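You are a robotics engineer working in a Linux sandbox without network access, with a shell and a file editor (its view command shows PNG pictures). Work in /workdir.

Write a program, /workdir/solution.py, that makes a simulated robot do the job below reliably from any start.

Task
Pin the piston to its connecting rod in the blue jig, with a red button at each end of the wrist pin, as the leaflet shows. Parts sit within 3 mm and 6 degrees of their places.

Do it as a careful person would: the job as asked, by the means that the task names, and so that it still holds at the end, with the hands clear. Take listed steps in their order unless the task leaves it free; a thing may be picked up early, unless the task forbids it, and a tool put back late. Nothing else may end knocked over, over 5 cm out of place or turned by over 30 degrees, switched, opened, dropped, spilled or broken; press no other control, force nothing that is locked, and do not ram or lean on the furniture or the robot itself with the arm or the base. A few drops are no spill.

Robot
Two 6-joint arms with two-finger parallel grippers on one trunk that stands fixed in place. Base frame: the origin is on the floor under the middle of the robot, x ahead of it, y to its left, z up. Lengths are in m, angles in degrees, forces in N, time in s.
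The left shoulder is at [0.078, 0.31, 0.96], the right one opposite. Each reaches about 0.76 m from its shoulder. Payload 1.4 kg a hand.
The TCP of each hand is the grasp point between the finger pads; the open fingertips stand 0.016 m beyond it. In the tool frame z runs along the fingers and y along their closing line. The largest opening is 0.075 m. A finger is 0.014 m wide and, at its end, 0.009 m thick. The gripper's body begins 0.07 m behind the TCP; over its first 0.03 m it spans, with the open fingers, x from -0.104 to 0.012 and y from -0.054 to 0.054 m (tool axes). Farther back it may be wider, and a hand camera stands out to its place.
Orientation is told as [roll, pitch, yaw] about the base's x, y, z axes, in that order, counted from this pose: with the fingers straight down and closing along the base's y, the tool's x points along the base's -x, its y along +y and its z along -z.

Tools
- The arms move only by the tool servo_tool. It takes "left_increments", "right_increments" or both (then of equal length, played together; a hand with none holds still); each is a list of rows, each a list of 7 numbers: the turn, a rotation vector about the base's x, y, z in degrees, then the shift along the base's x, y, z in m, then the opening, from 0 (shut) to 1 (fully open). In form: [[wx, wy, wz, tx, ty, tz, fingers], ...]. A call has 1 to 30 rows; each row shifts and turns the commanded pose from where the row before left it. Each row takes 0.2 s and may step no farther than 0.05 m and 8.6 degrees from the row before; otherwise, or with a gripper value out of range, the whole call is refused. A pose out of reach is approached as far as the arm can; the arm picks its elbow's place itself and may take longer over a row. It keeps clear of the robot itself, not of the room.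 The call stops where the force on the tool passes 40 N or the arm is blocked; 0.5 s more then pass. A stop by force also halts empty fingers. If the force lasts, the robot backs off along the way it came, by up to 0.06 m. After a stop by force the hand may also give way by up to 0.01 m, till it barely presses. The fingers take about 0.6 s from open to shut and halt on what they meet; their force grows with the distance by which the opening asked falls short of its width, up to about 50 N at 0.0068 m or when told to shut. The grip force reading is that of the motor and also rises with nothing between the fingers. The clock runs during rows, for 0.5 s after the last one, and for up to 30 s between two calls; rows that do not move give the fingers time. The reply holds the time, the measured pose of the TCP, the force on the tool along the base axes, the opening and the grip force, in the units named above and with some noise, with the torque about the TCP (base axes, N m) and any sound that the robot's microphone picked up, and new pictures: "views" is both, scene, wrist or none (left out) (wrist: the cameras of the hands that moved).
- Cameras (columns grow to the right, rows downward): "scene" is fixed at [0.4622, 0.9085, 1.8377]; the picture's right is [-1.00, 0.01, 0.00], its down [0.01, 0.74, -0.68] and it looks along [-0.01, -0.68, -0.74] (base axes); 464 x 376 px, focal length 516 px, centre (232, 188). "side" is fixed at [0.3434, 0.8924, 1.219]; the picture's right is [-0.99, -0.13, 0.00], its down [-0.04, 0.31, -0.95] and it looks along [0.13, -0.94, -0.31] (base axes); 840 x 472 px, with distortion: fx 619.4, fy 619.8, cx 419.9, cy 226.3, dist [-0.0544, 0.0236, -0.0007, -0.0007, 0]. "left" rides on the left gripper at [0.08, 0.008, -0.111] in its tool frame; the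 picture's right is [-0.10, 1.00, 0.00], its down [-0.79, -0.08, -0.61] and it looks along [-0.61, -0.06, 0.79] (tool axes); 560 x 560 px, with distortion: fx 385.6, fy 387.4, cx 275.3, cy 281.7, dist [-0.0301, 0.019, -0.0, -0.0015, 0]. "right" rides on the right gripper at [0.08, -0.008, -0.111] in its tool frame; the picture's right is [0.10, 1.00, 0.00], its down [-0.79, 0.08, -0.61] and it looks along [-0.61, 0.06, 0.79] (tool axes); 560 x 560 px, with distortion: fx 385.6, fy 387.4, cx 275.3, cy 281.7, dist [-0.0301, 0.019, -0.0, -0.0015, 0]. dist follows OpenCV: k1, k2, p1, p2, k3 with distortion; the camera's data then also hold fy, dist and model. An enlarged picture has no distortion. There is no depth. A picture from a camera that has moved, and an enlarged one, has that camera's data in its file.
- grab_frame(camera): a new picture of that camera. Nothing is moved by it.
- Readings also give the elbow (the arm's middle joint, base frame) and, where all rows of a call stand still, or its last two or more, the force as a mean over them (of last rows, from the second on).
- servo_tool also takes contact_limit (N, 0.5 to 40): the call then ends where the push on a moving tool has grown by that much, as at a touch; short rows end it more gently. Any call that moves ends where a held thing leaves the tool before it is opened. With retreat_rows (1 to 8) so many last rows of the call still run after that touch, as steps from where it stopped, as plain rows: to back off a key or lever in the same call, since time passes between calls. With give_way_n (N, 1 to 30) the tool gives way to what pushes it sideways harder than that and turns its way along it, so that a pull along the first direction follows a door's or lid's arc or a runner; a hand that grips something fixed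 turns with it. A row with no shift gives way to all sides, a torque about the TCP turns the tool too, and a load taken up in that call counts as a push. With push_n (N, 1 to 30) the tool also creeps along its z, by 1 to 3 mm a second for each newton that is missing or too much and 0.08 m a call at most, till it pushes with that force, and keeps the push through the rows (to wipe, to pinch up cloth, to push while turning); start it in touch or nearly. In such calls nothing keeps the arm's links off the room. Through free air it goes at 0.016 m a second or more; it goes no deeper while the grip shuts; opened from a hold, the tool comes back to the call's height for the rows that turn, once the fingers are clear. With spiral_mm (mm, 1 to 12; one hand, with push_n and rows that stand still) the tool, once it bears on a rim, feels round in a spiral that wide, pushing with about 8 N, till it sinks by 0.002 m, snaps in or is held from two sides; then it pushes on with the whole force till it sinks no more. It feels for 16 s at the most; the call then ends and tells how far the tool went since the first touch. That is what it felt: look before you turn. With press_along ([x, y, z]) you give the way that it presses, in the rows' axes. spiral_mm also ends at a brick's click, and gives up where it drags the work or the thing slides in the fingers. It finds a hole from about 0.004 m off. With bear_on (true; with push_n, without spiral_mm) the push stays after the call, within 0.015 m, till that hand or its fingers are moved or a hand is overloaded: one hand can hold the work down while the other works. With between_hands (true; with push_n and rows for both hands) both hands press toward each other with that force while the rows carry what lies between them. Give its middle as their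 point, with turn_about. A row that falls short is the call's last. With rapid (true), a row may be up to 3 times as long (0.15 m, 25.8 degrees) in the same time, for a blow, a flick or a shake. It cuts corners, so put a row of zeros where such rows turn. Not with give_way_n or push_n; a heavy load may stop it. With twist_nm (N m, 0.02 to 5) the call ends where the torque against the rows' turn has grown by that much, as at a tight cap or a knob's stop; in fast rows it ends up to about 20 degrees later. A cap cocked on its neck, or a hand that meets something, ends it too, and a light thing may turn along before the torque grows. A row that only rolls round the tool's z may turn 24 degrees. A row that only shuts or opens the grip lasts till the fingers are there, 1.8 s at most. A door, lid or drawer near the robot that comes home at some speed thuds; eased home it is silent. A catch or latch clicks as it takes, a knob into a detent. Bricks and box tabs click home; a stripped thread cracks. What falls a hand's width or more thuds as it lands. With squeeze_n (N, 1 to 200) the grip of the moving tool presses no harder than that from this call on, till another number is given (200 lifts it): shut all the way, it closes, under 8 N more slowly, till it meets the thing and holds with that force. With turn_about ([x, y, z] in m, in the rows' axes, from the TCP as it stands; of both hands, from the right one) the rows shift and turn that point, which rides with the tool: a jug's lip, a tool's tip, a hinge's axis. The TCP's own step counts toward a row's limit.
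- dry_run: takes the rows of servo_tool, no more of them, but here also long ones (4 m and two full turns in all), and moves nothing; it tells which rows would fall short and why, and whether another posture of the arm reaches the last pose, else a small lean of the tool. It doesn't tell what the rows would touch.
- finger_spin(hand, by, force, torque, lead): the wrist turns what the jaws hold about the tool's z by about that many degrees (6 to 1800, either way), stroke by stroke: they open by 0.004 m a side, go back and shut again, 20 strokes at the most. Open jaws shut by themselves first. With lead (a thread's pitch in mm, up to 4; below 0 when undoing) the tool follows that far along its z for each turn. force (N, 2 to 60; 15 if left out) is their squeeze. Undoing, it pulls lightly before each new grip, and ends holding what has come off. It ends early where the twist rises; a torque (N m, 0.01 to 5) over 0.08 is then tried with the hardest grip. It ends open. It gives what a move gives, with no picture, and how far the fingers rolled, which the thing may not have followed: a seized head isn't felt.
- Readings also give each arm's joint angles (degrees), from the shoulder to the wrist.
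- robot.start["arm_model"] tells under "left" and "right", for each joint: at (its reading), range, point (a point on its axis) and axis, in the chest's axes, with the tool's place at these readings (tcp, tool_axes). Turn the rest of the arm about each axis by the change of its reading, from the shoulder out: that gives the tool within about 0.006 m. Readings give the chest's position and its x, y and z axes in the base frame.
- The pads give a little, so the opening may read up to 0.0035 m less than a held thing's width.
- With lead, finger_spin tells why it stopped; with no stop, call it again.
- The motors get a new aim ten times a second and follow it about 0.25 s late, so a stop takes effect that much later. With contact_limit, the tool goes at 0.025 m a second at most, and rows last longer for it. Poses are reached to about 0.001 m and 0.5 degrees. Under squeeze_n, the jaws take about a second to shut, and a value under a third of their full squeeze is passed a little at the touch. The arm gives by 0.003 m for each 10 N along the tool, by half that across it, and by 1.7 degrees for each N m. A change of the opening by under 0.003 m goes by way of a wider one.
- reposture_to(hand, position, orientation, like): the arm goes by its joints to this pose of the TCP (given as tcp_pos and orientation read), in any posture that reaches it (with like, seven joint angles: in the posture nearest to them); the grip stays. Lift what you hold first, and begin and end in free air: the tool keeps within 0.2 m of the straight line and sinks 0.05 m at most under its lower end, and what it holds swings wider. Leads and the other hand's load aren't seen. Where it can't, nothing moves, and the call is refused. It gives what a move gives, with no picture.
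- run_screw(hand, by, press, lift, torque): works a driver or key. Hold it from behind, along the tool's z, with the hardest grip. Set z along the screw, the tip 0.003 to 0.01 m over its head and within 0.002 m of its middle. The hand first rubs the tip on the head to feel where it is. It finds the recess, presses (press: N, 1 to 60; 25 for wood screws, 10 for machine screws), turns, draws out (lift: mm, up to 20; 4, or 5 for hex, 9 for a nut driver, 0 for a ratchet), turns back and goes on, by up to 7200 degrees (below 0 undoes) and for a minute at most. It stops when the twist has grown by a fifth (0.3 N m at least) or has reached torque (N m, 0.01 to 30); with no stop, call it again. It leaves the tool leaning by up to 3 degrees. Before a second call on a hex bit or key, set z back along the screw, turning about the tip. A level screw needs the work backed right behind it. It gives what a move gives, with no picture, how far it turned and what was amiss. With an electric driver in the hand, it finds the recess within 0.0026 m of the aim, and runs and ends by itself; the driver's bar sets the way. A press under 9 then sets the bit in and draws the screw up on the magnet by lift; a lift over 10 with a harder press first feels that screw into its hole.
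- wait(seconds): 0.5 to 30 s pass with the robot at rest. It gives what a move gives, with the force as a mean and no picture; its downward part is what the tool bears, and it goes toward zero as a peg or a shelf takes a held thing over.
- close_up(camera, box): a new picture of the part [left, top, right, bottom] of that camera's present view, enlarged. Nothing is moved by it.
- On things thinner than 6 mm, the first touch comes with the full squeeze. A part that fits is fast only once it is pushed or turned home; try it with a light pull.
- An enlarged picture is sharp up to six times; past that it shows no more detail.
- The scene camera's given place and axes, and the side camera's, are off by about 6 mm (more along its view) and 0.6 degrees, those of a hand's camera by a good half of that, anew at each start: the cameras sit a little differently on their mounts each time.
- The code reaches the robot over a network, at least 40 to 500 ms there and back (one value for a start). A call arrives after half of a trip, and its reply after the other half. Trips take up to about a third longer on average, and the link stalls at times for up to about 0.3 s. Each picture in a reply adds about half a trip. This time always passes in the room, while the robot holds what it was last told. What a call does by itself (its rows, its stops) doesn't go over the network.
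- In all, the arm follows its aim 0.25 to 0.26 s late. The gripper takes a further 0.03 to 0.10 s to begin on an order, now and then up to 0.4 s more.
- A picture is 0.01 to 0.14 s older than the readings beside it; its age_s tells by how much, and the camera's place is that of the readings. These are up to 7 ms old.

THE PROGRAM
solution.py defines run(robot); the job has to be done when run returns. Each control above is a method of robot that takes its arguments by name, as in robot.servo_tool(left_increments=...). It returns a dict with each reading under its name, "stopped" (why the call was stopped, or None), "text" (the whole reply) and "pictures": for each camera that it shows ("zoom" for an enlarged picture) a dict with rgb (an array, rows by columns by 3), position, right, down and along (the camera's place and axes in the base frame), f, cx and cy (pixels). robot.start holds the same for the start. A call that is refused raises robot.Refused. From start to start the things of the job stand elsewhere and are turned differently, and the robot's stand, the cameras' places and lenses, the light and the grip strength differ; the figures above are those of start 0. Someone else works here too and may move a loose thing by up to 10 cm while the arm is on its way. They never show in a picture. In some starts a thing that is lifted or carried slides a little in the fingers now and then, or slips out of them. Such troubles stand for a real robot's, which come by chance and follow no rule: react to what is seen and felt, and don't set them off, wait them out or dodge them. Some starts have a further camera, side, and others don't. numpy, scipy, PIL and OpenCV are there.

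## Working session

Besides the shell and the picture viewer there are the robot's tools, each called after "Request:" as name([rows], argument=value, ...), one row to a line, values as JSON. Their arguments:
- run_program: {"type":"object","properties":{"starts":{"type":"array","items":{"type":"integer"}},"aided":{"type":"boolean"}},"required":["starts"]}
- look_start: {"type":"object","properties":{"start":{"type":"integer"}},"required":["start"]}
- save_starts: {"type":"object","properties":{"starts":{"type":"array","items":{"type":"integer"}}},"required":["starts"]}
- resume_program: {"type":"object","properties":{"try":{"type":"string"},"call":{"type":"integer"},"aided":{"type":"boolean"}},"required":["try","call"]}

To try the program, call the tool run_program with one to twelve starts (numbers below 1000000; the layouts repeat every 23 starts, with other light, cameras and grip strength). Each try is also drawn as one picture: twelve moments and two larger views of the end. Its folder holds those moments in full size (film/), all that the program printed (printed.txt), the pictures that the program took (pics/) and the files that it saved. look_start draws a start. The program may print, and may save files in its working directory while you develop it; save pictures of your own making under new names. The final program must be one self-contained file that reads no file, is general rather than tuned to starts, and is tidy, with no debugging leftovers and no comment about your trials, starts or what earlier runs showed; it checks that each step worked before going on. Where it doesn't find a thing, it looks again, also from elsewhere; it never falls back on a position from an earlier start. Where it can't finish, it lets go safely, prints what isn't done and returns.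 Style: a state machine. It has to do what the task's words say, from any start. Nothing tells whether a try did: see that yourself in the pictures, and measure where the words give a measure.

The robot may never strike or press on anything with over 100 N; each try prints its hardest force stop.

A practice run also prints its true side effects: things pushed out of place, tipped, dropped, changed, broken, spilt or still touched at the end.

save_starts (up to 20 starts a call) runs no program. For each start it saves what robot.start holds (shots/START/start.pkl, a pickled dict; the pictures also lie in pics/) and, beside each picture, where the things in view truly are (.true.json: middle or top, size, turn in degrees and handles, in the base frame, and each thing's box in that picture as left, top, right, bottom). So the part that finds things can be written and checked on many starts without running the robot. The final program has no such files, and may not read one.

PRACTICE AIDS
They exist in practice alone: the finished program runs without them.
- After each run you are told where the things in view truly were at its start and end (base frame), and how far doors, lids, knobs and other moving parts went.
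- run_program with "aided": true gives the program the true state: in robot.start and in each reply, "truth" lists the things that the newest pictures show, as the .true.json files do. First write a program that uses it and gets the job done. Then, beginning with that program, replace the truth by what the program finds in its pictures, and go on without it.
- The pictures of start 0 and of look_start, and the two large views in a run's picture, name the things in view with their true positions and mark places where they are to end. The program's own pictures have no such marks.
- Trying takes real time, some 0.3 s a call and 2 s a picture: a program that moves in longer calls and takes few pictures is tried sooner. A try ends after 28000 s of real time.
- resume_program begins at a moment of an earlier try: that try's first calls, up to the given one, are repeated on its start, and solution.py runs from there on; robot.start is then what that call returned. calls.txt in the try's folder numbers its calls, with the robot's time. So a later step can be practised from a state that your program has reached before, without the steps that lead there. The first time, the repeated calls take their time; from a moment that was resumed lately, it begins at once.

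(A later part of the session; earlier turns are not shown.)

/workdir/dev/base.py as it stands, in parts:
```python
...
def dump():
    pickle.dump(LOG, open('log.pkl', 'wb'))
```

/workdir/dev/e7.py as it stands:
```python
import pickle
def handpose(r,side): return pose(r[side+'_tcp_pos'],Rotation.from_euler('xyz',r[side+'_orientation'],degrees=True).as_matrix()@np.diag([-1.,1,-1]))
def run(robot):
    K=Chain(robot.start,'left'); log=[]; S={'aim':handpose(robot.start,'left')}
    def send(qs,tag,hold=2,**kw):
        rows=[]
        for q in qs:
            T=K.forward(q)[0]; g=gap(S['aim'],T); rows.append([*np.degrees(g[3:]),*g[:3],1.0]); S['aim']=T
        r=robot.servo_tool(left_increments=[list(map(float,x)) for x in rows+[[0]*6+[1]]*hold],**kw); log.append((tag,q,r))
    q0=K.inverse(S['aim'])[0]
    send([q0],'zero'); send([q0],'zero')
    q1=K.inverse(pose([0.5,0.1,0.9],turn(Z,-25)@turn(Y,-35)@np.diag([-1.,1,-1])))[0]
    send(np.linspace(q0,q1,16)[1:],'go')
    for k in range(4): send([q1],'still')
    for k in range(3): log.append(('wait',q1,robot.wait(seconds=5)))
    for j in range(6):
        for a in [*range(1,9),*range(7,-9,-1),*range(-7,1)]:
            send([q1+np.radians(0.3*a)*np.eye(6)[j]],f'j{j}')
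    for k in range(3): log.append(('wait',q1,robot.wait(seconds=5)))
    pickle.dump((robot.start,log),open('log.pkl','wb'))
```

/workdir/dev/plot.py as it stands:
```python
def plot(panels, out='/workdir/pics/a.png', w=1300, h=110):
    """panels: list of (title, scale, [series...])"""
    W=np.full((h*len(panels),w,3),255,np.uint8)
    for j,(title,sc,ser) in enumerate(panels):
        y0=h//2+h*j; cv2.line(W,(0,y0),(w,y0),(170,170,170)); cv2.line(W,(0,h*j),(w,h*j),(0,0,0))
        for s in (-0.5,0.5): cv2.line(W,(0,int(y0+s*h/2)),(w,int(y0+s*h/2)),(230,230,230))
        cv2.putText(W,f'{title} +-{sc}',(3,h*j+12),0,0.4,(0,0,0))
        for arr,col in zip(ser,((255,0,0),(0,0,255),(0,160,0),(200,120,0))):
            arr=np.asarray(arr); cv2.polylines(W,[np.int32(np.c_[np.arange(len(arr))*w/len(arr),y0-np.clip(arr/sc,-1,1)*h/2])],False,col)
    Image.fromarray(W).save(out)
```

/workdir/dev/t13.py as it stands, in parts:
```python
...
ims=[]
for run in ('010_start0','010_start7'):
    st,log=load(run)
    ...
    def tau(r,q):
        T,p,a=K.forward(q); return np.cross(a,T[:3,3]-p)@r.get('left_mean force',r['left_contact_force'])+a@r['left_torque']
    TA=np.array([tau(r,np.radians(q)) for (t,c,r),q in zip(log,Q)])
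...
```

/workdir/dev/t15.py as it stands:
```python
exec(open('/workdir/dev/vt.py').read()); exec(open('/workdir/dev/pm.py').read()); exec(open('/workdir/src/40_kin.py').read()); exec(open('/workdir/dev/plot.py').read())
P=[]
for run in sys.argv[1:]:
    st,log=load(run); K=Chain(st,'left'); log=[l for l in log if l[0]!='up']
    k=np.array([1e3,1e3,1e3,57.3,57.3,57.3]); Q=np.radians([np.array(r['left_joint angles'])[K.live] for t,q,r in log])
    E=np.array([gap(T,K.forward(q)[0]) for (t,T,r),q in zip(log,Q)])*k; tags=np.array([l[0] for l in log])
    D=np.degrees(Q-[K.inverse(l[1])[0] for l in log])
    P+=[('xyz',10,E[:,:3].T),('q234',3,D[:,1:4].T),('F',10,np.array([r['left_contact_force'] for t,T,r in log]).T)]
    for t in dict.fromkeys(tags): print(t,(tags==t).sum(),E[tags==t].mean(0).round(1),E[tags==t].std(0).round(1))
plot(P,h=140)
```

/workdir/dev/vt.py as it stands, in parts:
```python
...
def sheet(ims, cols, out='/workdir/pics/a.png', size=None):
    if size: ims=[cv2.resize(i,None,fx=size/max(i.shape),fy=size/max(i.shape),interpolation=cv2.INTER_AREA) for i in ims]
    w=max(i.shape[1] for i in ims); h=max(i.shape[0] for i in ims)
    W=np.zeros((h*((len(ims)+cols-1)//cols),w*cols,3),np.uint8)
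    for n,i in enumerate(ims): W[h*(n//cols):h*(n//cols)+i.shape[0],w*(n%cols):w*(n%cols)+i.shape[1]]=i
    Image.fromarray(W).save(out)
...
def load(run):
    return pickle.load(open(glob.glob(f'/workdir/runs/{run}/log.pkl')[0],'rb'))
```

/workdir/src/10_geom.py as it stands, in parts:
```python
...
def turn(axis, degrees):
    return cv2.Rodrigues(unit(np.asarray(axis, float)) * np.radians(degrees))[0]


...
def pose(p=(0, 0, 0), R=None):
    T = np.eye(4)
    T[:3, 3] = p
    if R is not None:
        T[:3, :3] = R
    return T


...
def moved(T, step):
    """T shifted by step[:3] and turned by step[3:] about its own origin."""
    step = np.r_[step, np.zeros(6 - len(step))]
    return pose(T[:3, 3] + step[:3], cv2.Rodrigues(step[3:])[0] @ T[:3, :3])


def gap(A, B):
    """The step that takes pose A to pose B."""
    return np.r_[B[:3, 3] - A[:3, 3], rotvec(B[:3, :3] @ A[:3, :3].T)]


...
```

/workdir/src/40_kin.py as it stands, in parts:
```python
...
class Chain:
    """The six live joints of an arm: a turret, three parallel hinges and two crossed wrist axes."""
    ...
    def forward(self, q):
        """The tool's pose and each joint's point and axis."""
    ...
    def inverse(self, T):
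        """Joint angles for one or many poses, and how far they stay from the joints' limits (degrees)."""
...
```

```bash
cd /workdir && python dev/t15.py 011_start0 011_start7
```

```text
go 2 [-3.1  2.9  4.9 -0.4  0.1 -0.2] [3.5 1.9 3.5 0.2 0.5 0.1]
tiny1 20 [ 0.   0.7  4.1 -0.6 -0.3 -0.3] [0.2 0.5 3.2 0.  0.1 0. ]
tiny15 10 [-0.7  0.6 -0.1 -0.5 -0.2 -0.3] [0.2 0.2 0.4 0.  0.1 0. ]
down2 8 [ 0.2 -0.8  6.6 -0.5 -0.5 -0.4] [0.6 0.9 2.3 0.1 0.3 0. ]
down6 8 [ 2.5 -1.  13.4 -0.4 -0.4 -0.3] [1.1 0.5 2.2 0.1 0.1 0.1]
down15 8 [ 1.1  0.7  7.  -0.3 -0.4 -0.3] [0.7 1.  3.6 0.1 0.1 0.1]
down30 8 [ 0.9  0.9  1.2 -0.3 -0.5 -0.3] [0.4 0.5 1.9 0.1 0.1 0. ]
step 30 [ -1.2   1.5 -11.7   0.1   0.4  -0.3] [1.4 0.7 6.3 0.2 0.6 0. ]
limit 6 [ 0.5  0.7 -3.8 -0.3 -0.5 -0.3] [0.5 0.6 0.8 0.  0.1 0.1]
go 2 [-0.5  3.5  7.1  0.  -0.2  0.9] [2.7 1.7 3.4 0.3 0.5 0.1]
tiny1 20 [ 1.5  1.3  8.5 -0.2 -0.8  0.6] [0.5 0.3 3.2 0.  0.1 0. ]
tiny15 10 [-0.4  0.9  0.9 -0.1 -0.6  0.4] [0.3 0.2 0.6 0.  0.1 0. ]
down2 8 [ 2.8 -1.1 11.2 -0.2 -0.9  0.2] [2.  1.3 6.5 0.1 0.2 0.1]
down6 8 [ 3.2 -0.6 13.3 -0.  -0.8  0.2] [0.8 0.6 1.3 0.1 0.1 0.1]
down15 8 [ 3.7 -0.5 15.5 -0.1 -0.8  0.2] [0.5 0.9 1.4 0.1 0.1 0. ]
down30 8 [ 4.2 -1.  14.1 -0.  -0.9 -0. ] [0.5 0.8 1.9 0.  0.1 0. ]
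step 30 [ 2.5 -0.4  2.6  0.3  0.1  0. ] [1.3 0.5 5.7 0.2 0.6 0. ]
limit 6 [ 3.5 -0.9 10.   0.  -0.7  0. ] [0.4 0.4 0.3 0.  0.1 0. ]
```

View /workdir/pics/a.png

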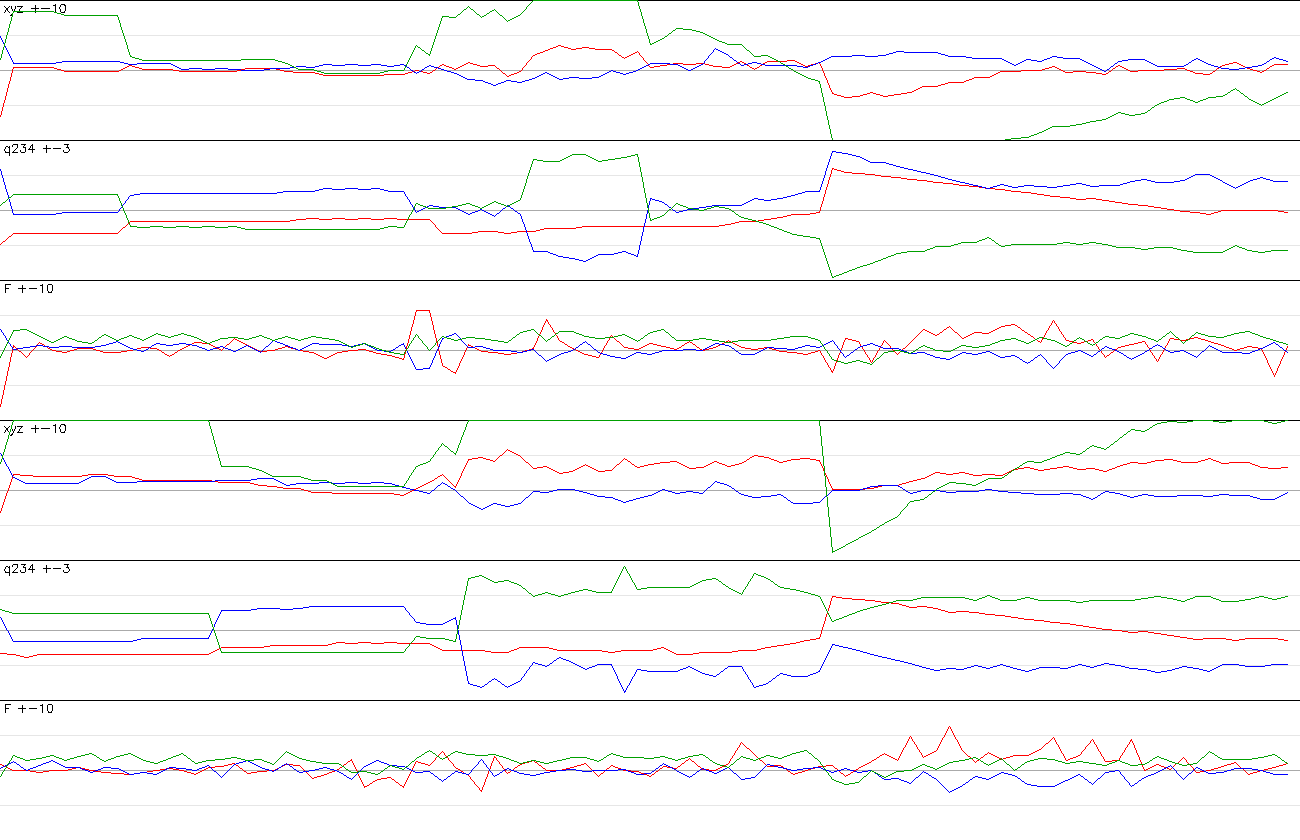

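```bash
cd /workdir && cat > dev/t16.py <<'E'
exec(open('/workdir/dev/vt.py').read()); exec(open('/workdir/dev/pm.py').read()); exec(open('/workdir/src/40_kin.py').read())
for run in sys.argv[1:]:
    st,log=load(run); K=Chain(st,'left')
    Q=np.radians([np.array(r['left_joint angles'])[K.live] for t,q,r in log])
    E=np.array([gap(T,K.forward(q)[0]) for (t,T,r),q in zip(log,Q)])*1e3
    print(run,' '.join((f'{e[2]:.0f}' if l[0]=='up' else f'[{e[2]:.0f}]') for l,e in zip(log,E)))
    print(set(l[2]['stopped'] for l in log))
    import re
    print(set(re.sub(r'[-\d.]+','#',x) for l in log for x in l[2]['text'].split('\n') if not re.match(r'(left_|right_|chest|t:)',x)))
    print(np.diff([l[2]['t'] for l in log])[:30].round(1))
    for i in range(8,20): print(np.array(log[i][2]['left_joint angles'])[K.live],log[i][2]['left_contact_force'],log[i][2]['left_torque'])
E
python dev/t16.py 011_start0 011_start7
```

```text
011_start0 [1] [8] [8] [8] [8] [8] [8] [8] [8] [8] [2] [1] [1] [1] [1] [1] [1] [1] [1] [2] [2] [2] [1] [0] [0] [-0] [-0] [-0] [-0] [-0] [-0] [-0] -16 -10 [3] -13 -8 [2] -16 -11 [8] -7 -3 [7] -13 -8 [9] -15 -11 [7] -13 -1 [9] -18 -12 [7] -12 -7 [8] -12 -1 [14] -8 -1 [14] -8 -3 [15] 1 4 [15] -4 -0 [15] -7 -4 [13] -9 -5 [13] -5 -2 [13] -4 1 [14] -7 -3 [4] -14 -9 [4] -20 -7 [6] -10 -5 [6] -14 -9 [5] -12 -7 [4] -7 -5 [4] -12 -7 [4] -19 -15 [2] -20 -13 [2] -18 -12 [1] -23 -16 [-0] -21 -17 [-1] -11 -12 [-2] -26 [-25] [-23] [-22] [-21] [-20] [-19] [-18] [-17] [-16] [-15] [-14] [-12] [-11] [-11] [-10] [-10] [-9] [-8] [-8] [-8] [-7] [-7] [-6] [-7] [-6] [-5] [-4] [-4] [-5] [-4] -25 -20 [-4] -25 -20 [-3] -24 -20 [-4] -25 -20 [-5] -24 -20 [-4] -25 -19 [-3]
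{None}
{"left joints allow a turn about the tool's z of: [#, #]"}
[1.4 0.8 0.8 0.9 0.9 0.8 0.8 0.8 0.8 2.  0.8 0.8 0.8 0.8 0.8 0.8 0.8 0.8 0.9 0.8 0.8 3.6 3.6 3.6 4.4 4.4 4.3 4.4 4.4 4.4]
[22.9 32.2 91.1 21.3 88.3 -1.7] [-0.3, 0.6, 2.2] [0.0, 0.08, -0.03]
[22.9 32.2 91.1 21.3 88.3 -1.7] [-0.4, 1.2, 1.3] [-0.02, 0.04, -0.03]
[22.9 32.7 91.8 19.9 88.3 -1.6] [-0.1, 0.2, 2.1] [0.0, 0.11, 0.01]
[22.9 32.7 91.9 19.9 88.3 -1.6] [0.3, -0.2, 1.4] [-0.05, 0.08, -0.01]
[22.9 32.7 91.9 19.9 88.3 -1.6] [0.2, 0.9, 2.3] [-0.02, 0.07, -0.03]
[22.9 32.7 91.9 19.9 88.3 -1.6] [-0.9, 0.7, 1.8] [0.04, 0.07, -0.05]
[23.  32.7 91.9 19.9 88.3 -1.6] [0.2, 0.9, 2.4] [-0.03, 0.1, -0.02]
[23.  32.7 91.9 19.9 88.3 -1.6] [1.1, 0.7, 1.8] [-0.03, 0.11, -0.05]
[23.  32.7 91.9 19.9 88.3 -1.6] [1.0, -0.1, 1.0] [0.01, 0.07, -0.04]
[23.  32.7 91.9 19.9 88.3 -1.6] [-0.1, 0.5, 1.7] [-0.01, 0.09, -0.01]
[23.  32.7 91.9 19.9 88.3 -1.6] [1.7, -0.2, 1.8] [0.01, 0.06, -0.04]
[23.  32.7 91.9 19.8 88.3 -1.6] [0.7, 0.7, 1.5] [-0.03, 0.08, -0.01]
011_start7 [4] [11] [11] [11] [11] [11] [11] [11] [11] [11] [11] [10] [10] [10] [10] [10] [10] [3] [3] [3] [3] [2] [2] [2] [1] [1] [0] [0] [0] [0] [0] [0] -16 -11 [3] -14 -7 [4] -17 -12 [7] -9 -4 [5] -14 1 [17] -4 0 [18] -4 8 [17] -5 0 [19] -2 2 [16] -3 2 [12] -9 -3 [13] -9 -3 [12] -1 3 [13] -8 -4 [14] -7 -3 [13] -8 -2 [14] -7 3 [18] 1 4 [14] -8 -3 [15] -4 1 [14] -9 4 [16] 3 6 [15] -1 4 [16] 1 7 [16] 4 6 [14] 1 5 [14] -6 2 [18] -8 1 [16] -0 4 [14] -8 -3 [13] -5 0 [13] 4 1 [11] -10 [-9] [-8] [-7] [-6] [-5] [-4] [-2] [-1] [0] [1] [1] [1] [2] [2] [3] [4] [4] [5] [5] [5] [6] [6] [7] [9] [8] [9] [10] [10] [11] [11] -8 -3 [10] -9 -4 [11] -8 -3 [10] -7 -2 [10] -9 -4 [9] -8 -2 [10]
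{None}
{"left joints allow a turn about the tool's z of: [#, #]"}
[1.6 0.9 1.  1.  0.9 1.  0.9 1.  0.9 1.  1.  0.9 1.  1.  0.9 1.  2.  1.2 0.9 1.  0.9 3.8 3.8 3.7 3.8 4.5 4.5 3.8 4.5 3.8]
[23.1 32.2 90.7 21.3 89.4 -1.1] [-0.3, 0.4, 1.2] [0.02, 0.07, 0.04]
[23.2 32.2 90.7 21.3 89.4 -1.1] [-0.5, 0.2, 2.0] [-0.01, 0.06, 0.07]
[23.2 32.2 90.7 21.3 89.4 -1.1] [-0.6, -0.7, 2.4] [0.01, 0.07, 0.06]
[23.2 32.2 90.8 21.3 89.4 -1.1] [-0.4, -0.3, 1.4] [0.0, 0.04, 0.02]
[23.2 32.2 90.8 21.3 89.4 -1.1] [0.0, -0.7, 1.0] [0.04, 0.06, 0.09]
[23.2 32.2 90.8 21.3 89.4 -1.1] [0.2, 0.4, 1.6] [0.01, 0.07, 0.04]
[23.2 32.2 90.8 21.3 89.4 -1.1] [-0.1, 0.2, 2.4] [-0.01, 0.03, 0.03]
[23.2 32.2 90.8 21.3 89.4 -1.1] [-0.7, -0.1, 1.0] [0.02, 0.08, 0.07]
[23.2 32.2 90.8 21.3 89.4 -1.1] [0.3, 0.6, 1.4] [0.02, 0.04, 0.03]
[23.2 32.5 92.  19.6 89.4 -1.1] [0.5, -1.0, 1.5] [0.05, 0.06, 0.0]
[23.2 32.5 92.  19.6 89.4 -1.1] [0.9, 0.8, 1.8] [0.06, 0.01, 0.05]
[23.2 32.5 92.  19.6 89.4 -1.1] [-0.5, 1.4, 1.4] [0.02, 0.02, 0.04]
```

```bash
cd /workdir && cat > dev/t16.py <<'E'
exec(open('/workdir/dev/vt.py').read()); exec(open('/workdir/dev/pm.py').read()); exec(open('/workdir/src/40_kin.py').read())
for run in sys.argv[1:]:
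    st,log=load(run); K=Chain(st,'left')
    Q=np.radians([np.array(r['left_joint angles'])[K.live] for t,q,r in log])
    E=np.array([gap(T,K.forward(q)[0]) for (t,T,r),q in zip(log,Q)])*1e3
    dt=np.diff([0]+[l[2]['t'] for l in log]); n=[]
    for i,l in enumerate(log):
        t=l[0]; n.append(16 if i==0 else 4 if t=='go' else 15 if t=='tiny15' else int(t[4:]) if t[:4]=='down' else 6 if t=='limit' else 3 if t=='up' and log[i-1][0]!='up' else 1)
    ex=dt-0.2*np.array(n); ex-=np.median(ex[2:10])
    print(run,' '.join((f'{e[2]:.0f}' if l[0]=='up' else f'[{e[2]:.0f}]')+'*'*int(round(x/0.65)) for l,e,x in zip(log,E,ex)))
E
python dev/t16.py 011_start0 011_start7
```

```text
011_start0 [1] [8] [8] [8] [8] [8] [8] [8] [8] [8] [2]** [1] [1] [1] [1] [1] [1] [1] [1] [2] [2] [2] [1] [0] [0] [-0]* [-0]* [-0]* [-0]* [-0]* [-0]* [-0]* -16 -10 [3] -13 -8 [2] -16 -11 [8] -7 -3 [7] -13 -8 [9] -15 -11 [7] -13 -1 [9] -18 -12 [7] -12 -7 [8] -12 -1** [14] -8 -1 [14] -8 -3 [15] 1 4 [15] -4 -0 [15] -7 -4 [13] -9 -5 [13] -5 -2 [13] -4 1 [14] -7 -3 [4]** -14 -9 [4] -20 -7 [6] -10 -5 [6] -14 -9 [5] -12 -7 [4] -7 -5 [4] -12 -7 [4] -19 -15 [2] -20 -13 [2] -18 -12 [1] -23 -16 [-0] -21 -17 [-1] -11 -12 [-2] -26 [-25] [-23] [-22] [-21] [-20] [-19] [-18] [-17] [-16] [-15] [-14] [-12] [-11] [-11] [-10] [-10] [-9] [-8] [-8] [-8] [-7] [-7] [-6] [-7] [-6] [-5] [-4]* [-4] [-5] [-4] -25 -20 [-4] -25 -20 [-3] -24 -20 [-4] -25 -20 [-5] -24 -20 [-4] -25 -19 [-3]
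011_start7 [4] [11] [11] [11] [11] [11] [11] [11] [11] [11] [11] [10] [10] [10] [10] [10] [10] [3]** [3] [3] [3] [2] [2] [2] [1] [1] [0]* [0]* [0] [0]* [0] [0] -16 -11 [3] -14 -7 [4] -17 -12 [7] -9 -4 [5] -14 1** [17] -4 0 [18] -4 8 [17] -5 0 [19] -2 2* [16] -3 2* [12] -9 -3 [13] -9 -3 [12] -1 3 [13] -8 -4 [14] -7 -3 [13] -8 -2 [14] -7 3* [18] 1 4* [14] -8 -3 [15] -4 1 [14] -9 4 [16] 3 6 [15] -1 4 [16] 1 7 [16] 4 6 [14] 1 5 [14] -6 2* [18] -8 1 [16] -0 4 [14] -8 -3 [13] -5 0 [13] 4 1 [11] -10 [-9] [-8] [-7] [-6] [-5]* [-4] [-2] [-1] [0] [1] [1] [1] [2] [2] [3] [4] [4] [5] [5] [5] [6] [6] [7] [9] [8] [9] [10] [10] [11] [11] -8 -3* [10] -9 -4* [11] -8 -3 [10] -7 -2 [10] -9 -4 [9] -8 -2 [10]
```

```bash
cd /workdir && sed -e "s/send(\[q1+np.radians(0.3\*a)\*np.eye(6)\[j\]\],f'j{j}')/send([q1+np.radians(0.35*a)*np.eye(6)[j]],f'j{j}',hold=0,contact_limit=30)/" dev/e7.py > dev/e9.py && grep -c contact_limit dev/e9.py && cat src/10_geom.py src/40_kin.py dev/e9.py > solution.py && sed -i "s/for run in ('010_start0','010_start7')/for run in sys.argv[1:]/; s/^    for i in \[\*range(10).*/    print(np.diff([l[2]['t'] for l in log])[10:-3].round(1).max())/; s/,(TA\[:,j\].*\[j\])):/):/; s/6\*130/6*110/; s/65+130/55+110/; s/,20)/,16)/g" dev/t13.py
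```

```text
1
```

Request:
run_program(starts=[0,7])

```text
start 0: the program ran to its end; ended at 228 s after 205 calls; force stops 0; side effects: none; picture: runs/012_start0/film.png
truly, at the start (base frame, m): red pin button middle [0.375, 0.039, 0.739], turned 112.0 degrees; forged piston middle [0.497, 0.095, 0.784], turned -2.0 degrees; bushed connecting rod middle [0.496, -0.314, 0.742], turned 162.0 degrees; steel wrist pin middle [0.465, 0.005, 0.769], turned 90.0 degrees; red pin button middle [0.387, -0.009, 0.739], turned -99.0 degrees; scrap tray middle [0.475, 0.38, 0.744], turned -90.0 degrees; black cover nut middle [0.557, 0.527, 0.827], turned -90.0 degrees; black cover nut middle [0.592, 0.527, 0.827], turned -90.0 degrees; gold pump cover middle [0.575, 0.57, 0.814], turned -90.0 degrees; blue gear housing middle [0.575, 0.57, 0.792], turned -90.0 degrees; rusty gear middle [0.625, 0.42, 0.764], turned -90.0 degrees; gear carton middle [0.625, 0.42, 0.74], turned -90.0 degrees
truly, at the end (base frame, m): red pin button middle [0.375, 0.039, 0.739], turned 112.0 degrees; forged piston middle [0.497, 0.095, 0.784], turned -2.0 degrees; bushed connecting rod middle [0.496, -0.314, 0.742], turned 162.0 degrees; steel wrist pin middle [0.465, 0.005, 0.769], turned 90.0 degrees; red pin button middle [0.387, -0.009, 0.739], turned -99.0 degrees; scrap tray middle [0.475, 0.38, 0.744], turned -90.0 degrees; rusty gear middle [0.625, 0.42, 0.764], turned -90.0 degrees; piston leaflet middle [0.861, 0.016, 0.863], turned -91.0 degrees; gear carton middle [0.625, 0.42, 0.74], turned -90.0 degrees; black cover nut middle [0.557, 0.527, 0.827], turned -90.0 degrees; black cover nut middle [0.592, 0.527, 0.827], turned -90.0 degrees

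start 7: the program ran to its end; ended at 266 s after 205 calls; force stops 0; side effects: none; picture: runs/012_start7/film.png
truly, at the start (base frame, m): red pin button middle [0.461, 0.208, 0.741], turned -95.0 degrees; forged piston middle [0.518, 0.348, 0.78], turned -2.0 degrees; bushed connecting rod middle [0.369, -0.091, 0.742], turned -16.0 degrees; steel wrist pin middle [0.331, 0.1, 0.761], turned -19.0 degrees; red pin button middle [0.464, 0.044, 0.739], turned -80.0 degrees; scrap tray middle [0.425, 0.53, 0.744], turned -90.0 degrees; rusty gear middle [0.575, 0.57, 0.764], turned -90.0 degrees
truly, at the end (base frame, m): red pin button middle [0.461, 0.208, 0.741], turned -95.0 degrees; forged piston middle [0.518, 0.348, 0.78], turned -2.0 degrees; bushed connecting rod middle [0.369, -0.091, 0.742], turned -16.0 degrees; steel wrist pin middle [0.331, 0.1, 0.761], turned -19.0 degrees; red pin button middle [0.464, 0.044, 0.739], turned -80.0 degrees; piston leaflet middle [0.777, 0.018, 0.863], turned -105.0 degrees
```

```bash
cd /workdir && python dev/t13.py 012_start0 012_start7
```

```text
[-0.  0. -0. -0.  0. -0.]
read-fk [ 0.914  0.206 -0.074  0.001  0.004  0.005] [0.682 0.636 0.691 0.062 0.079 0.089]
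1.8
[ 0. -0.  0. -0.  0.  0.]
read-fk [ 0.794 -0.3   -0.44   0.006  0.009  0.017] [0.685 0.646 0.665 0.064 0.076 0.09 ]
2.0
```

View /workdir/pics/a.png

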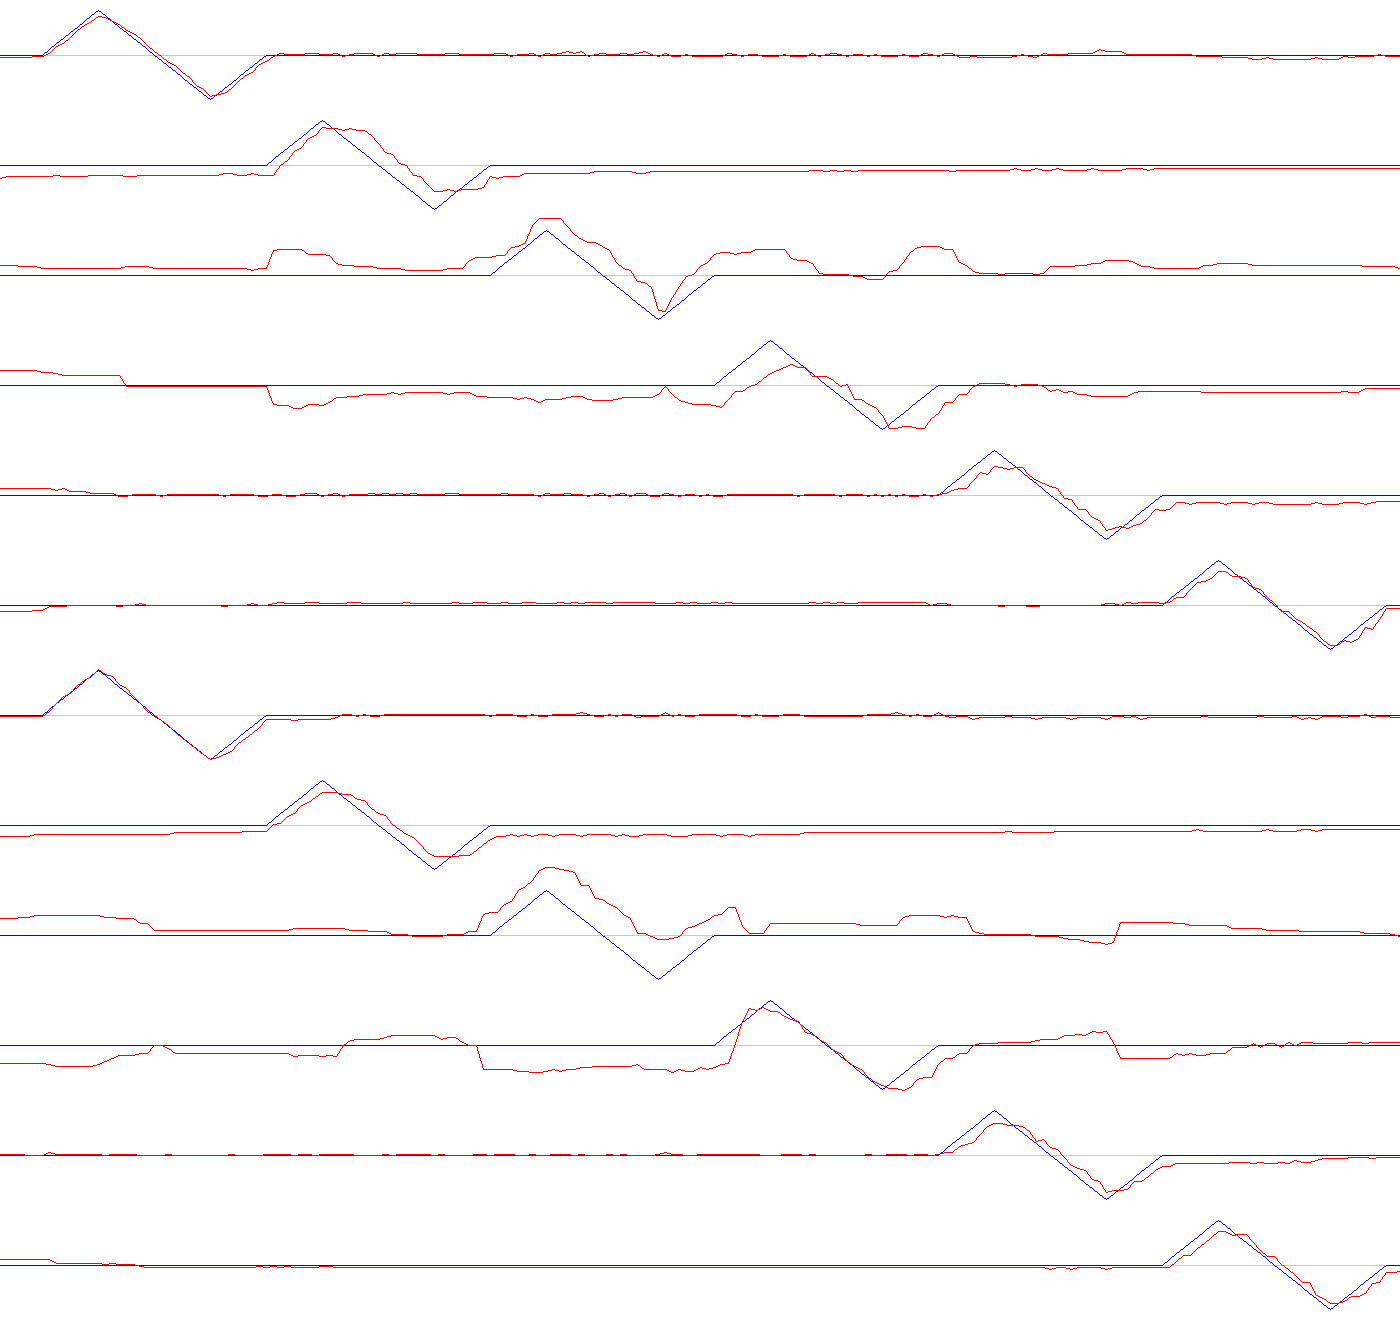

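```bash
cd /workdir && cat > dev/t17.py <<'E'
exec(open('/workdir/dev/vt.py').read()); exec(open('/workdir/dev/pm.py').read()); exec(open('/workdir/src/40_kin.py').read())
for run in sys.argv[1:]:
    st,log=load(run); K=Chain(st,'left'); log=log[9:-3]
    Q=np.radians([np.array(r['left_joint angles'])[K.live] for t,q,r in log])
    E=np.array([gap(K.forward(c)[0],K.forward(q)[0]) for (t,c,r),q in zip(log,Q)])*1e3
    dt=np.diff([l[2]['t'] for l in log]); ex=dt-np.percentile(dt,10)
    print(run,' '.join(f"{np.linalg.norm(e[:3]):.0f}/{np.linalg.norm(l[2]['left_contact_force']):.0f}"+'*'*int(round(x/0.6)) for l,e,x in zip(log[1:],E[1:],ex)))
E
python dev/t17.py 012_start0 012_start7 010_start0
```

```text
012_start0 6/1 5/6 6/3 5/3 5/2 5/5 5/2 5/3 4/3 4/3 4/2 4/2 4/5 4/4 4/3 3/4 4/1 3/3 4/2 4/3 4/2 3/1 4/3 3/3 3/2 3/7 4/3 4/2 4/3 4/7 3/1 4/4 2/4** 3/2 3/7* 3/4 2/3 3/2 2/3 2/3 4/4** 4/3 6/5 10/3 11/2 14/3 14/4 13/7 11/4 13/3 11/3 12/3 10/7 12/4 11/4 11/4 8/5 6/3 3/4* 1/1 2/3** 3/1* 4/2 2/6 3/3 4/2 3/3 5/2 5/2 2/5 1/2 2/2 2/3 4/4 4/2 3/1 4/2 3/6 6/6 8/5 8/4 6/3 6/2 8/3 4/1 6/1 7/3 1/5** 3/8 1/2** 2/3 3/2 1/3 2/3 2/1 2/4 2/5 3/4 2/4 2/2* 2/2* 3/4 3/3 3/5 4/2 6/6* 4/1 3/2 5/3 3/8** 2/5 3/4 3/4 3/2 4/4 3/2 3/3 3/1 3/3 3/5 2/2* 2/1* 1/2* 4/2 5/6 5/3 6/2 5/3** 7/1 6/4 2/7** 1/5 2/3 2/5 3/3 2/2 2/2 2/3 1/2* 2/1 2/1 3/2 2/2** 2/2 3/1 1/2 1/5 1/1 2/1* 2/2 1/1* 2/3 2/3 3/1* 3/7* 3/4 3/5 2/3 2/4 3/4 3/5 1/7 1/3 2/4 1/2* 1/2* 1/0 2/1 2/1 2/1 2/1 2/1* 1/1 2/1 1/3 1/1 2/2 1/3* 1/3 1/3 1/2 1/3 1/3 1/3 2/2 2/1* 1/1 1/1* 2/2 2/2 2/4* 2/1
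012_start7 2/5 1/0* 1/1* 1/1* 1/3* 1/1* 1/2* 1/2* 1/7* 3/3 3/4 3/4 2/2 2/2* 2/2 3/4 3/3 3/1* 3/4* 3/2 3/3 3/1 3/2 3/2 4/1 4/1 6/3 4/2 4/2 5/2 4/2 4/3 3/5 5/2 4/6 6/6 4/6 5/2 5/2 6/2 3/4 2/3* 4/1** 7/2 8/5 10/2 8/7 8/6 11/2 7/3 8/3 8/2 9/2 8/3 7/3 8/2 4/4 3/5 2/2 4/1* 6/3 6/4 2/2** 2/2 2/2 1/2 2/2 1/4* 1/2 1/4 2/2* 1/1 3/4 6/5 8/3 10/5 6/1 10/3 6/2 8/2 9/7 9/4 9/6 9/3 5/3 7/4 9/4 10/4 7/6 4/3 2/5 3/4 2/3 2/0* 0/2 0/2 1/4* 3/2 6/5** 3/6** 4/3* 4/1* 4/3 2/3* 2/2 2/2 2/2 3/2 2/3* 3/4 3/5 3/6 3/3 4/3 3/2 3/3 4/5 3/1* 3/2 4/2 2/3 2/2** 1/2* 2/2 2/2 1/1* 1/1 2/4 2/6* 3/1 4/3 4/3 3/5* 3/5 4/3 4/2 4/5 3/5 4/2 4/2 5/1 5/3 5/2 5/1 5/3 5/4 5/3 5/4 6/2 6/5 6/3 6/2 6/1* 1/1** 1/1** 1/1** 1/2* 1/1* 1/5 1/2 1/2 1/3 1/1 1/2* 1/3 1/3 1/3* 1/1 1/2 2/1 2/2 2/2 2/4 2/1 2/4 2/2 2/3 2/2 2/1 2/6 2/4 2/4 1/3* 1/3 1/3 2/3 2/3 2/2 2/4 2/3 2/3 2/4
010_start0 6/4 6/5 6/2 6/3 6/2 6/3 6/1 6/2 5/2 5/3 5/3 5/3 4/4** 1/3* 3/2 1/2 2/3 1/3 1/1* 1/2* 3/1 2/1 2/3 3/2 3/2 1/1* 3/2* 3/2 2/3 2/2 2/2* 2/1* 1/3 2/1** 2/3 2/2* 2/3 1/2 2/2 3/3 5/3** 5/4 7/2 5/5** 6/3 7/2 6/2 6/2 4/2 4/4 6/1 3/7 2/4 4/2 3/4 3/5 0/5* 1/5 3/3 5/2** 5/2 1/2** 2/3 1/1 1/1 2/2 2/2 1/1 2/2 2/1* 5/3 3/1* 6/3 4/5 7/4 1/3** 1/4 2/3 2/3 2/4 3/3 4/3 2/1 2/4 2/3 2/2* 2/5 1/4 3/5* 3/3* 2/1* 3/2 2/2 2/2 2/2 2/2* 2/1* 2/2 3/4** 3/3 2/2 3/4 1/1* 1/1 2/2 3/3* 4/4 4/3 4/3 3/7* 2/5 2/3 2/2 2/3 4/1** 1/1* 1/0 1/1* 2/3 2/1 1/3 3/5* 4/1* 4/1 3/0* 3/2* 4/2 2/5** 2/3 2/2 3/4 3/1 3/3 3/3 3/2 3/2* 2/1* 2/3* 2/2* 3/2 2/2* 1/1* 2/3 1/2* 2/3 1/2* 1/1 1/1 1/2* 1/2 1/2 3/2 3/2 4/2 5/2 4/4** 3/3* 3/3 3/2 2/2 2/3 2/2 1/1* 1/2 1/2 1/2 1/1 1/1 1/1* 1/1* 1/2 1/2* 1/3 5/3 4/2 5/4** 4/2 4/2 4/2 3/3 3/2 3/4* 2/2 1/4 1/4 1/2 1/2 1/2 1/3 1/2 1/1* 1/2*
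```

```bash
cd /workdir && python - <<'E'
s=open('dev/e7.py').read()
a=s.index("    for k in range(4): send([q1],'still')"); b=s.index("    pickle.dump")
s=s[:a]+'''    for name,kw in (('plain',{}),('give',dict(give_way_n=30)),('rapid',dict(rapid=True)),('twist',dict(twist_nm=5)),('plain2',{})):
        for j in (5,2):
            for a in [*range(1,6),*range(4,-6,-1),*range(-4,1)]:
                send([q1+np.radians(0.5*a)*np.eye(6)[j]],name,hold=0,**kw)
        for k in range(6): send([q1],name+'zero',hold=0)
'''+s[b:]
open('dev/e10.py','w').write(s)
E
cat src/10_geom.py src/40_kin.py dev/e10.py > solution.py
cat > dev/t17.py <<'E'
exec(open('/workdir/dev/vt.py').read()); exec(open('/workdir/dev/pm.py').read()); exec(open('/workdir/src/40_kin.py').read())
for run in sys.argv[1:]:
    st,log=load(run); K=Chain(st,'left'); log=log[2:]
    Q=np.radians([np.array(r['left_joint angles'])[K.live] for t,q,r in log])
    E=np.array([gap(K.forward(c)[0],K.forward(q)[0]) for (t,c,r),q in zip(log,Q)])[1:]*1e3
    dt=np.diff([l[2]['t'] for l in log]); tags=np.array([l[0] for l in log[1:]]); D=np.degrees(Q-[l[1] for l in log])[1:]
    for t in dict.fromkeys(tags):
        m=tags==t; ex=dt[m]-np.percentile(dt[m],10)
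        print(t,np.percentile(dt[m],10).round(1),' '.join(f"{e[2]:.0f}"+'*'*int(round(x/0.6)) for e,x in zip(E[m],ex)))
E
```

```text
(no output)
```

Request:
run_program(starts=[7])

```text
start 7: the program ran to its end; ended at 267 s after 233 calls; force stops 0; side effects: none; picture: runs/013_start7/film.png
truly, at the start (base frame, m): red pin button middle [0.461, 0.208, 0.741], turned -95.0 degrees; forged piston middle [0.518, 0.348, 0.78], turned -2.0 degrees; bushed connecting rod middle [0.369, -0.091, 0.742], turned -16.0 degrees; steel wrist pin middle [0.331, 0.1, 0.761], turned -19.0 degrees; red pin button middle [0.464, 0.044, 0.739], turned -80.0 degrees; scrap tray middle [0.425, 0.53, 0.744], turned -90.0 degrees; rusty gear middle [0.575, 0.57, 0.764], turned -90.0 degrees
truly, at the end (base frame, m): red pin button middle [0.461, 0.208, 0.741], turned -95.0 degrees; forged piston middle [0.518, 0.348, 0.78], turned -2.0 degrees; bushed connecting rod middle [0.369, -0.091, 0.742], turned -16.0 degrees; steel wrist pin middle [0.331, 0.1, 0.761], turned -19.0 degrees; red pin button middle [0.464, 0.044, 0.739], turned -80.0 degrees; piston leaflet middle [0.777, 0.018, 0.863], turned -105.0 degrees
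```

```bash
cd /workdir && python dev/t17.py 013_start7
```

```text
plain 0.9 10 8 8 8 3** 3 3 2* 2 1 1 1* -1 -1** -1* -1* -1 -2 -2 -1 1* -0 2 1 2 -1 -3 -4 5** 8 4 7 3 3 4 7 8 9 -4** -3
plainzero 0.9 -3 -3 -3 -3 -4 -4
give 0.9 -4 -4 -4 -4 -4 -4 -4 -4 -4 -4 -4 -4 -4 -4 -4 -4 -4 -4 -4 -4 -2 -2 -2 -2 -1 -4 -7 -8 -8 -7 -8 -9 -8 -8 -7 -3 -1 -2 -3 -2
givezero 1.0 -1* -2* 0* 0 0 0
rapid 0.9 1 1 1 1 2 2* 2 4 4 4 4 4 4 4 4 4 4 4** 0* -0 0* -1 -2 -0* 0* 2** 3 1 3 4* 8 6 4 6 5 7 11 11 10 9
rapidzero 1.0 9 9 9 9 9 -5**
twist 0.9 -3 -2** -2 -2 -2 -2 -2 -2 -1 1* 1 1 1 1 1 1 2 1 1 1 4 -3** -3 -4 -2 1** 1 3 3 1 5 3 1 3 3* 0** -0* -0* 1 -1**
twistzero 1.0 -2* 2* 2 2 2 2
plain2 0.9 2* 2* 3 3 3* 2 2 2 2* 2 2 2* 2 3* 2* 2 2 2 3 4 -5** -5 -4 -6 -4* -6 -7 -7 -6 6** 7 5 8 6 8 11 12 9 9 9
plain2zero 0.9 8 8 8 8 8 8
```

```bash
cd /workdir
cat > dev/e11.py <<'E'
import pickle
class A:
    def __init__(s,robot,side):
        s.robot,s.side,s.K=robot,side,Chain(robot.start,side); s.read(robot.start); s.aim=s.q.copy()
        s.play=np.radians([0.35,1.1,1.1,0.9,0.7,0.6]); s.hi=s.play/2; s.lo=-s.play/2; s.log=[]
    def read(s,r): s.r=r; s.q=np.radians(np.array(r[s.side+'_joint angles'])[s.K.live])
    def send(s,qs,tag,des,**kw):
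        Ts=[s.K.forward(q)[0] for q in [s.aim,*qs]]; G=[gap(a,b) for a,b in zip(Ts,Ts[1:])]; q0=s.q
        rows=[[*map(float,np.degrees(g[3:])),*map(float,g[:3]),1.0] for g in G]
        for i in range(0,len(rows),30): s.read(s.robot.servo_tool(**{s.side+'_increments':rows[i:i+30]},give_way_n=30,**kw))
        s.aim=qs[-1]; lead=s.aim-s.q; m=s.q-q0; e=np.radians(0.15)
        hi=np.where(m>e,lead,np.where(m<-e,lead+s.play,np.maximum(s.hi,lead))); lo=np.where(m<-e,lead,np.where(m>e,lead-s.play,np.minimum(s.lo,lead)))
        s.hi,s.lo=hi,lo
        s.log.append((tag,des,s.aim,s.q,s.r['t'],s.r['stopped'],s.r[s.side+'_contact_force']))
    def go(s,T,tag='go',step=0.03,ease=True):
        q=s.K.inverse(T)[0]; e=q-s.q; tol=np.radians(0.07)
        lead=np.where(e>tol,s.hi,np.where(e<-tol,s.lo,s.aim-q))
        g=gap(s.K.forward(s.q)[0],T); n=int(np.ceil(max(np.linalg.norm(g[:3])/step,np.abs(e).max()/0.09,np.linalg.norm(g[3:])/0.09)*(1.5 if ease else 1)))
        u=np.arange(1,n+1)/n; u=u*u*(3-2*u) if ease else u
        s.send([s.q+e*k+lead for k in u],tag,q)
    def err(s,T): return gap(T,s.K.forward(s.q)[0])
def tool(p,h,lean): return pose(p,turn(Z,h)@turn(Y,lean)@np.diag([-1.,1,-1]))
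def run(robot):
    L,R=A(robot,'left'),A(robot,'right'); shots=[]
    def shot(c): shots.append((c,L.q,R.q,L.r,R.r,robot.grab_frame(camera=c)))
    L.go(tool([0.22,0.42,1.02],0,-5)); R.go(tool([0.22,-0.42,1.02],0,-5))
    for c in robot.start['pictures']:
        if c in ('scene','side'): shot(c)
    for a,g,views in ((L,1,[(0.36,0.22,1.02,-25,-28),(0.47,0.33,0.98,-85,-22),(0.34,0.08,0.99,35,-22),(0.28,0.30,1.02,0,-12)]),(R,-1,[(0.36,-0.14,1.02,25,-28),(0.47,-0.25,0.98,85,-22),(0.34,-0.05,0.99,-35,-22),(0.28,-0.22,1.02,0,-12)])):
        for x,y,z,h,lean in views: a.go(tool([x,y,z],h,lean)); shot(a.side)
        a.go(tool([0.22,0.42*g,1.02],0,-5))
    rng=np.random.default_rng(1); P=tool([0.52,0.1,0.88],-25,-35); L.go(moved(P,[0,0,0.03]))
    for k in range(4):
        T=moved(P,np.r_[rng.normal(0,0.004,2),0.012])
        L.go(moved(T,[0,0,0.02]),'up')
        for i in range(8):
            L.go(T,f'fine{i}',0.004,False)
            if np.linalg.norm(L.err(T)[:3])<0.0008: break
        for i in range(1,5): L.go(moved(T,[0,0,-0.003*i]),f'down{i}',0.004,False)
    pickle.dump((robot.start,shots,L.log,R.log),open('log.pkl','wb'))
E
cat src/10_geom.py src/40_kin.py dev/e11.py > solution.py
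cat > dev/t18.py <<'E'
exec(open('/workdir/dev/vt.py').read()); exec(open('/workdir/src/40_kin.py').read())
for run in sys.argv[1:]:
    st,shots,LL,RL=load(run); K=Chain(st,'left'); print(run,set(l[5] for l in LL+RL))
    for tag,des,aim,q,t,stop,F in LL: print(tag,(gap(K.forward(des)[0],K.forward(q)[0])[:3]*1e3).round(1),np.degrees(q-des).round(1),np.degrees(aim-q).round(1),t)
    sheet([np.ascontiguousarray(s[-1]['pictures'][s[0]]['rgb'][::(1 if s[0][0]=='s' else -1),::(1 if s[0][0]=='s' else -1)]) for s in shots],5,size=380)
E
```

```text
(no output)
```

Request:
run_program(starts=[100], aided=true)

```text
start 100: the program ran to its end; ended at 121 s after 74 calls; force stops 0; side effects: none; picture: runs/014_start100/film.png
truly, at the start (base frame, m): red pin button middle [0.48, 0.199, 0.739], turned 44.0 degrees; forged piston middle [0.347, 0.348, 0.781], turned 36.0 degrees; bushed connecting rod middle [0.358, -0.119, 0.742], turned -154.0 degrees; steel wrist pin middle [0.421, 0.088, 0.761], turned -10.0 degrees; red pin button middle [0.399, 0.002, 0.742], turned 65.0 degrees; scrap tray middle [0.376, 0.451, 0.744], turned -94.0 degrees; rusty gear middle [0.525, 0.47, 0.764], turned -90.0 degrees; gear carton middle [0.525, 0.47, 0.74], turned -90.0 degrees; black cover nut middle [0.457, 0.577, 0.827], turned -90.0 degrees; black cover nut middle [0.492, 0.577, 0.827], turned -90.0 degrees; piston leaflet middle [0.72, 0.087, 0.863], turned -78.0 degrees
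truly, at the end (base frame, m): red pin button middle [0.48, 0.199, 0.739], turned 44.0 degrees; forged piston middle [0.347, 0.348, 0.781], turned 36.0 degrees; bushed connecting rod middle [0.358, -0.119, 0.742], turned -154.0 degrees; steel wrist pin middle [0.421, 0.088, 0.761], turned -10.0 degrees; red pin button middle [0.399, 0.002, 0.742], turned 65.0 degrees; piston leaflet middle [0.72, 0.087, 0.863], turned -78.0 degrees; rusty gear middle [0.525, 0.47, 0.764], turned -90.0 degrees; gear carton middle [0.525, 0.47, 0.74], turned -90.0 degrees; scrap tray middle [0.376, 0.451, 0.744], turned -94.0 degrees
```

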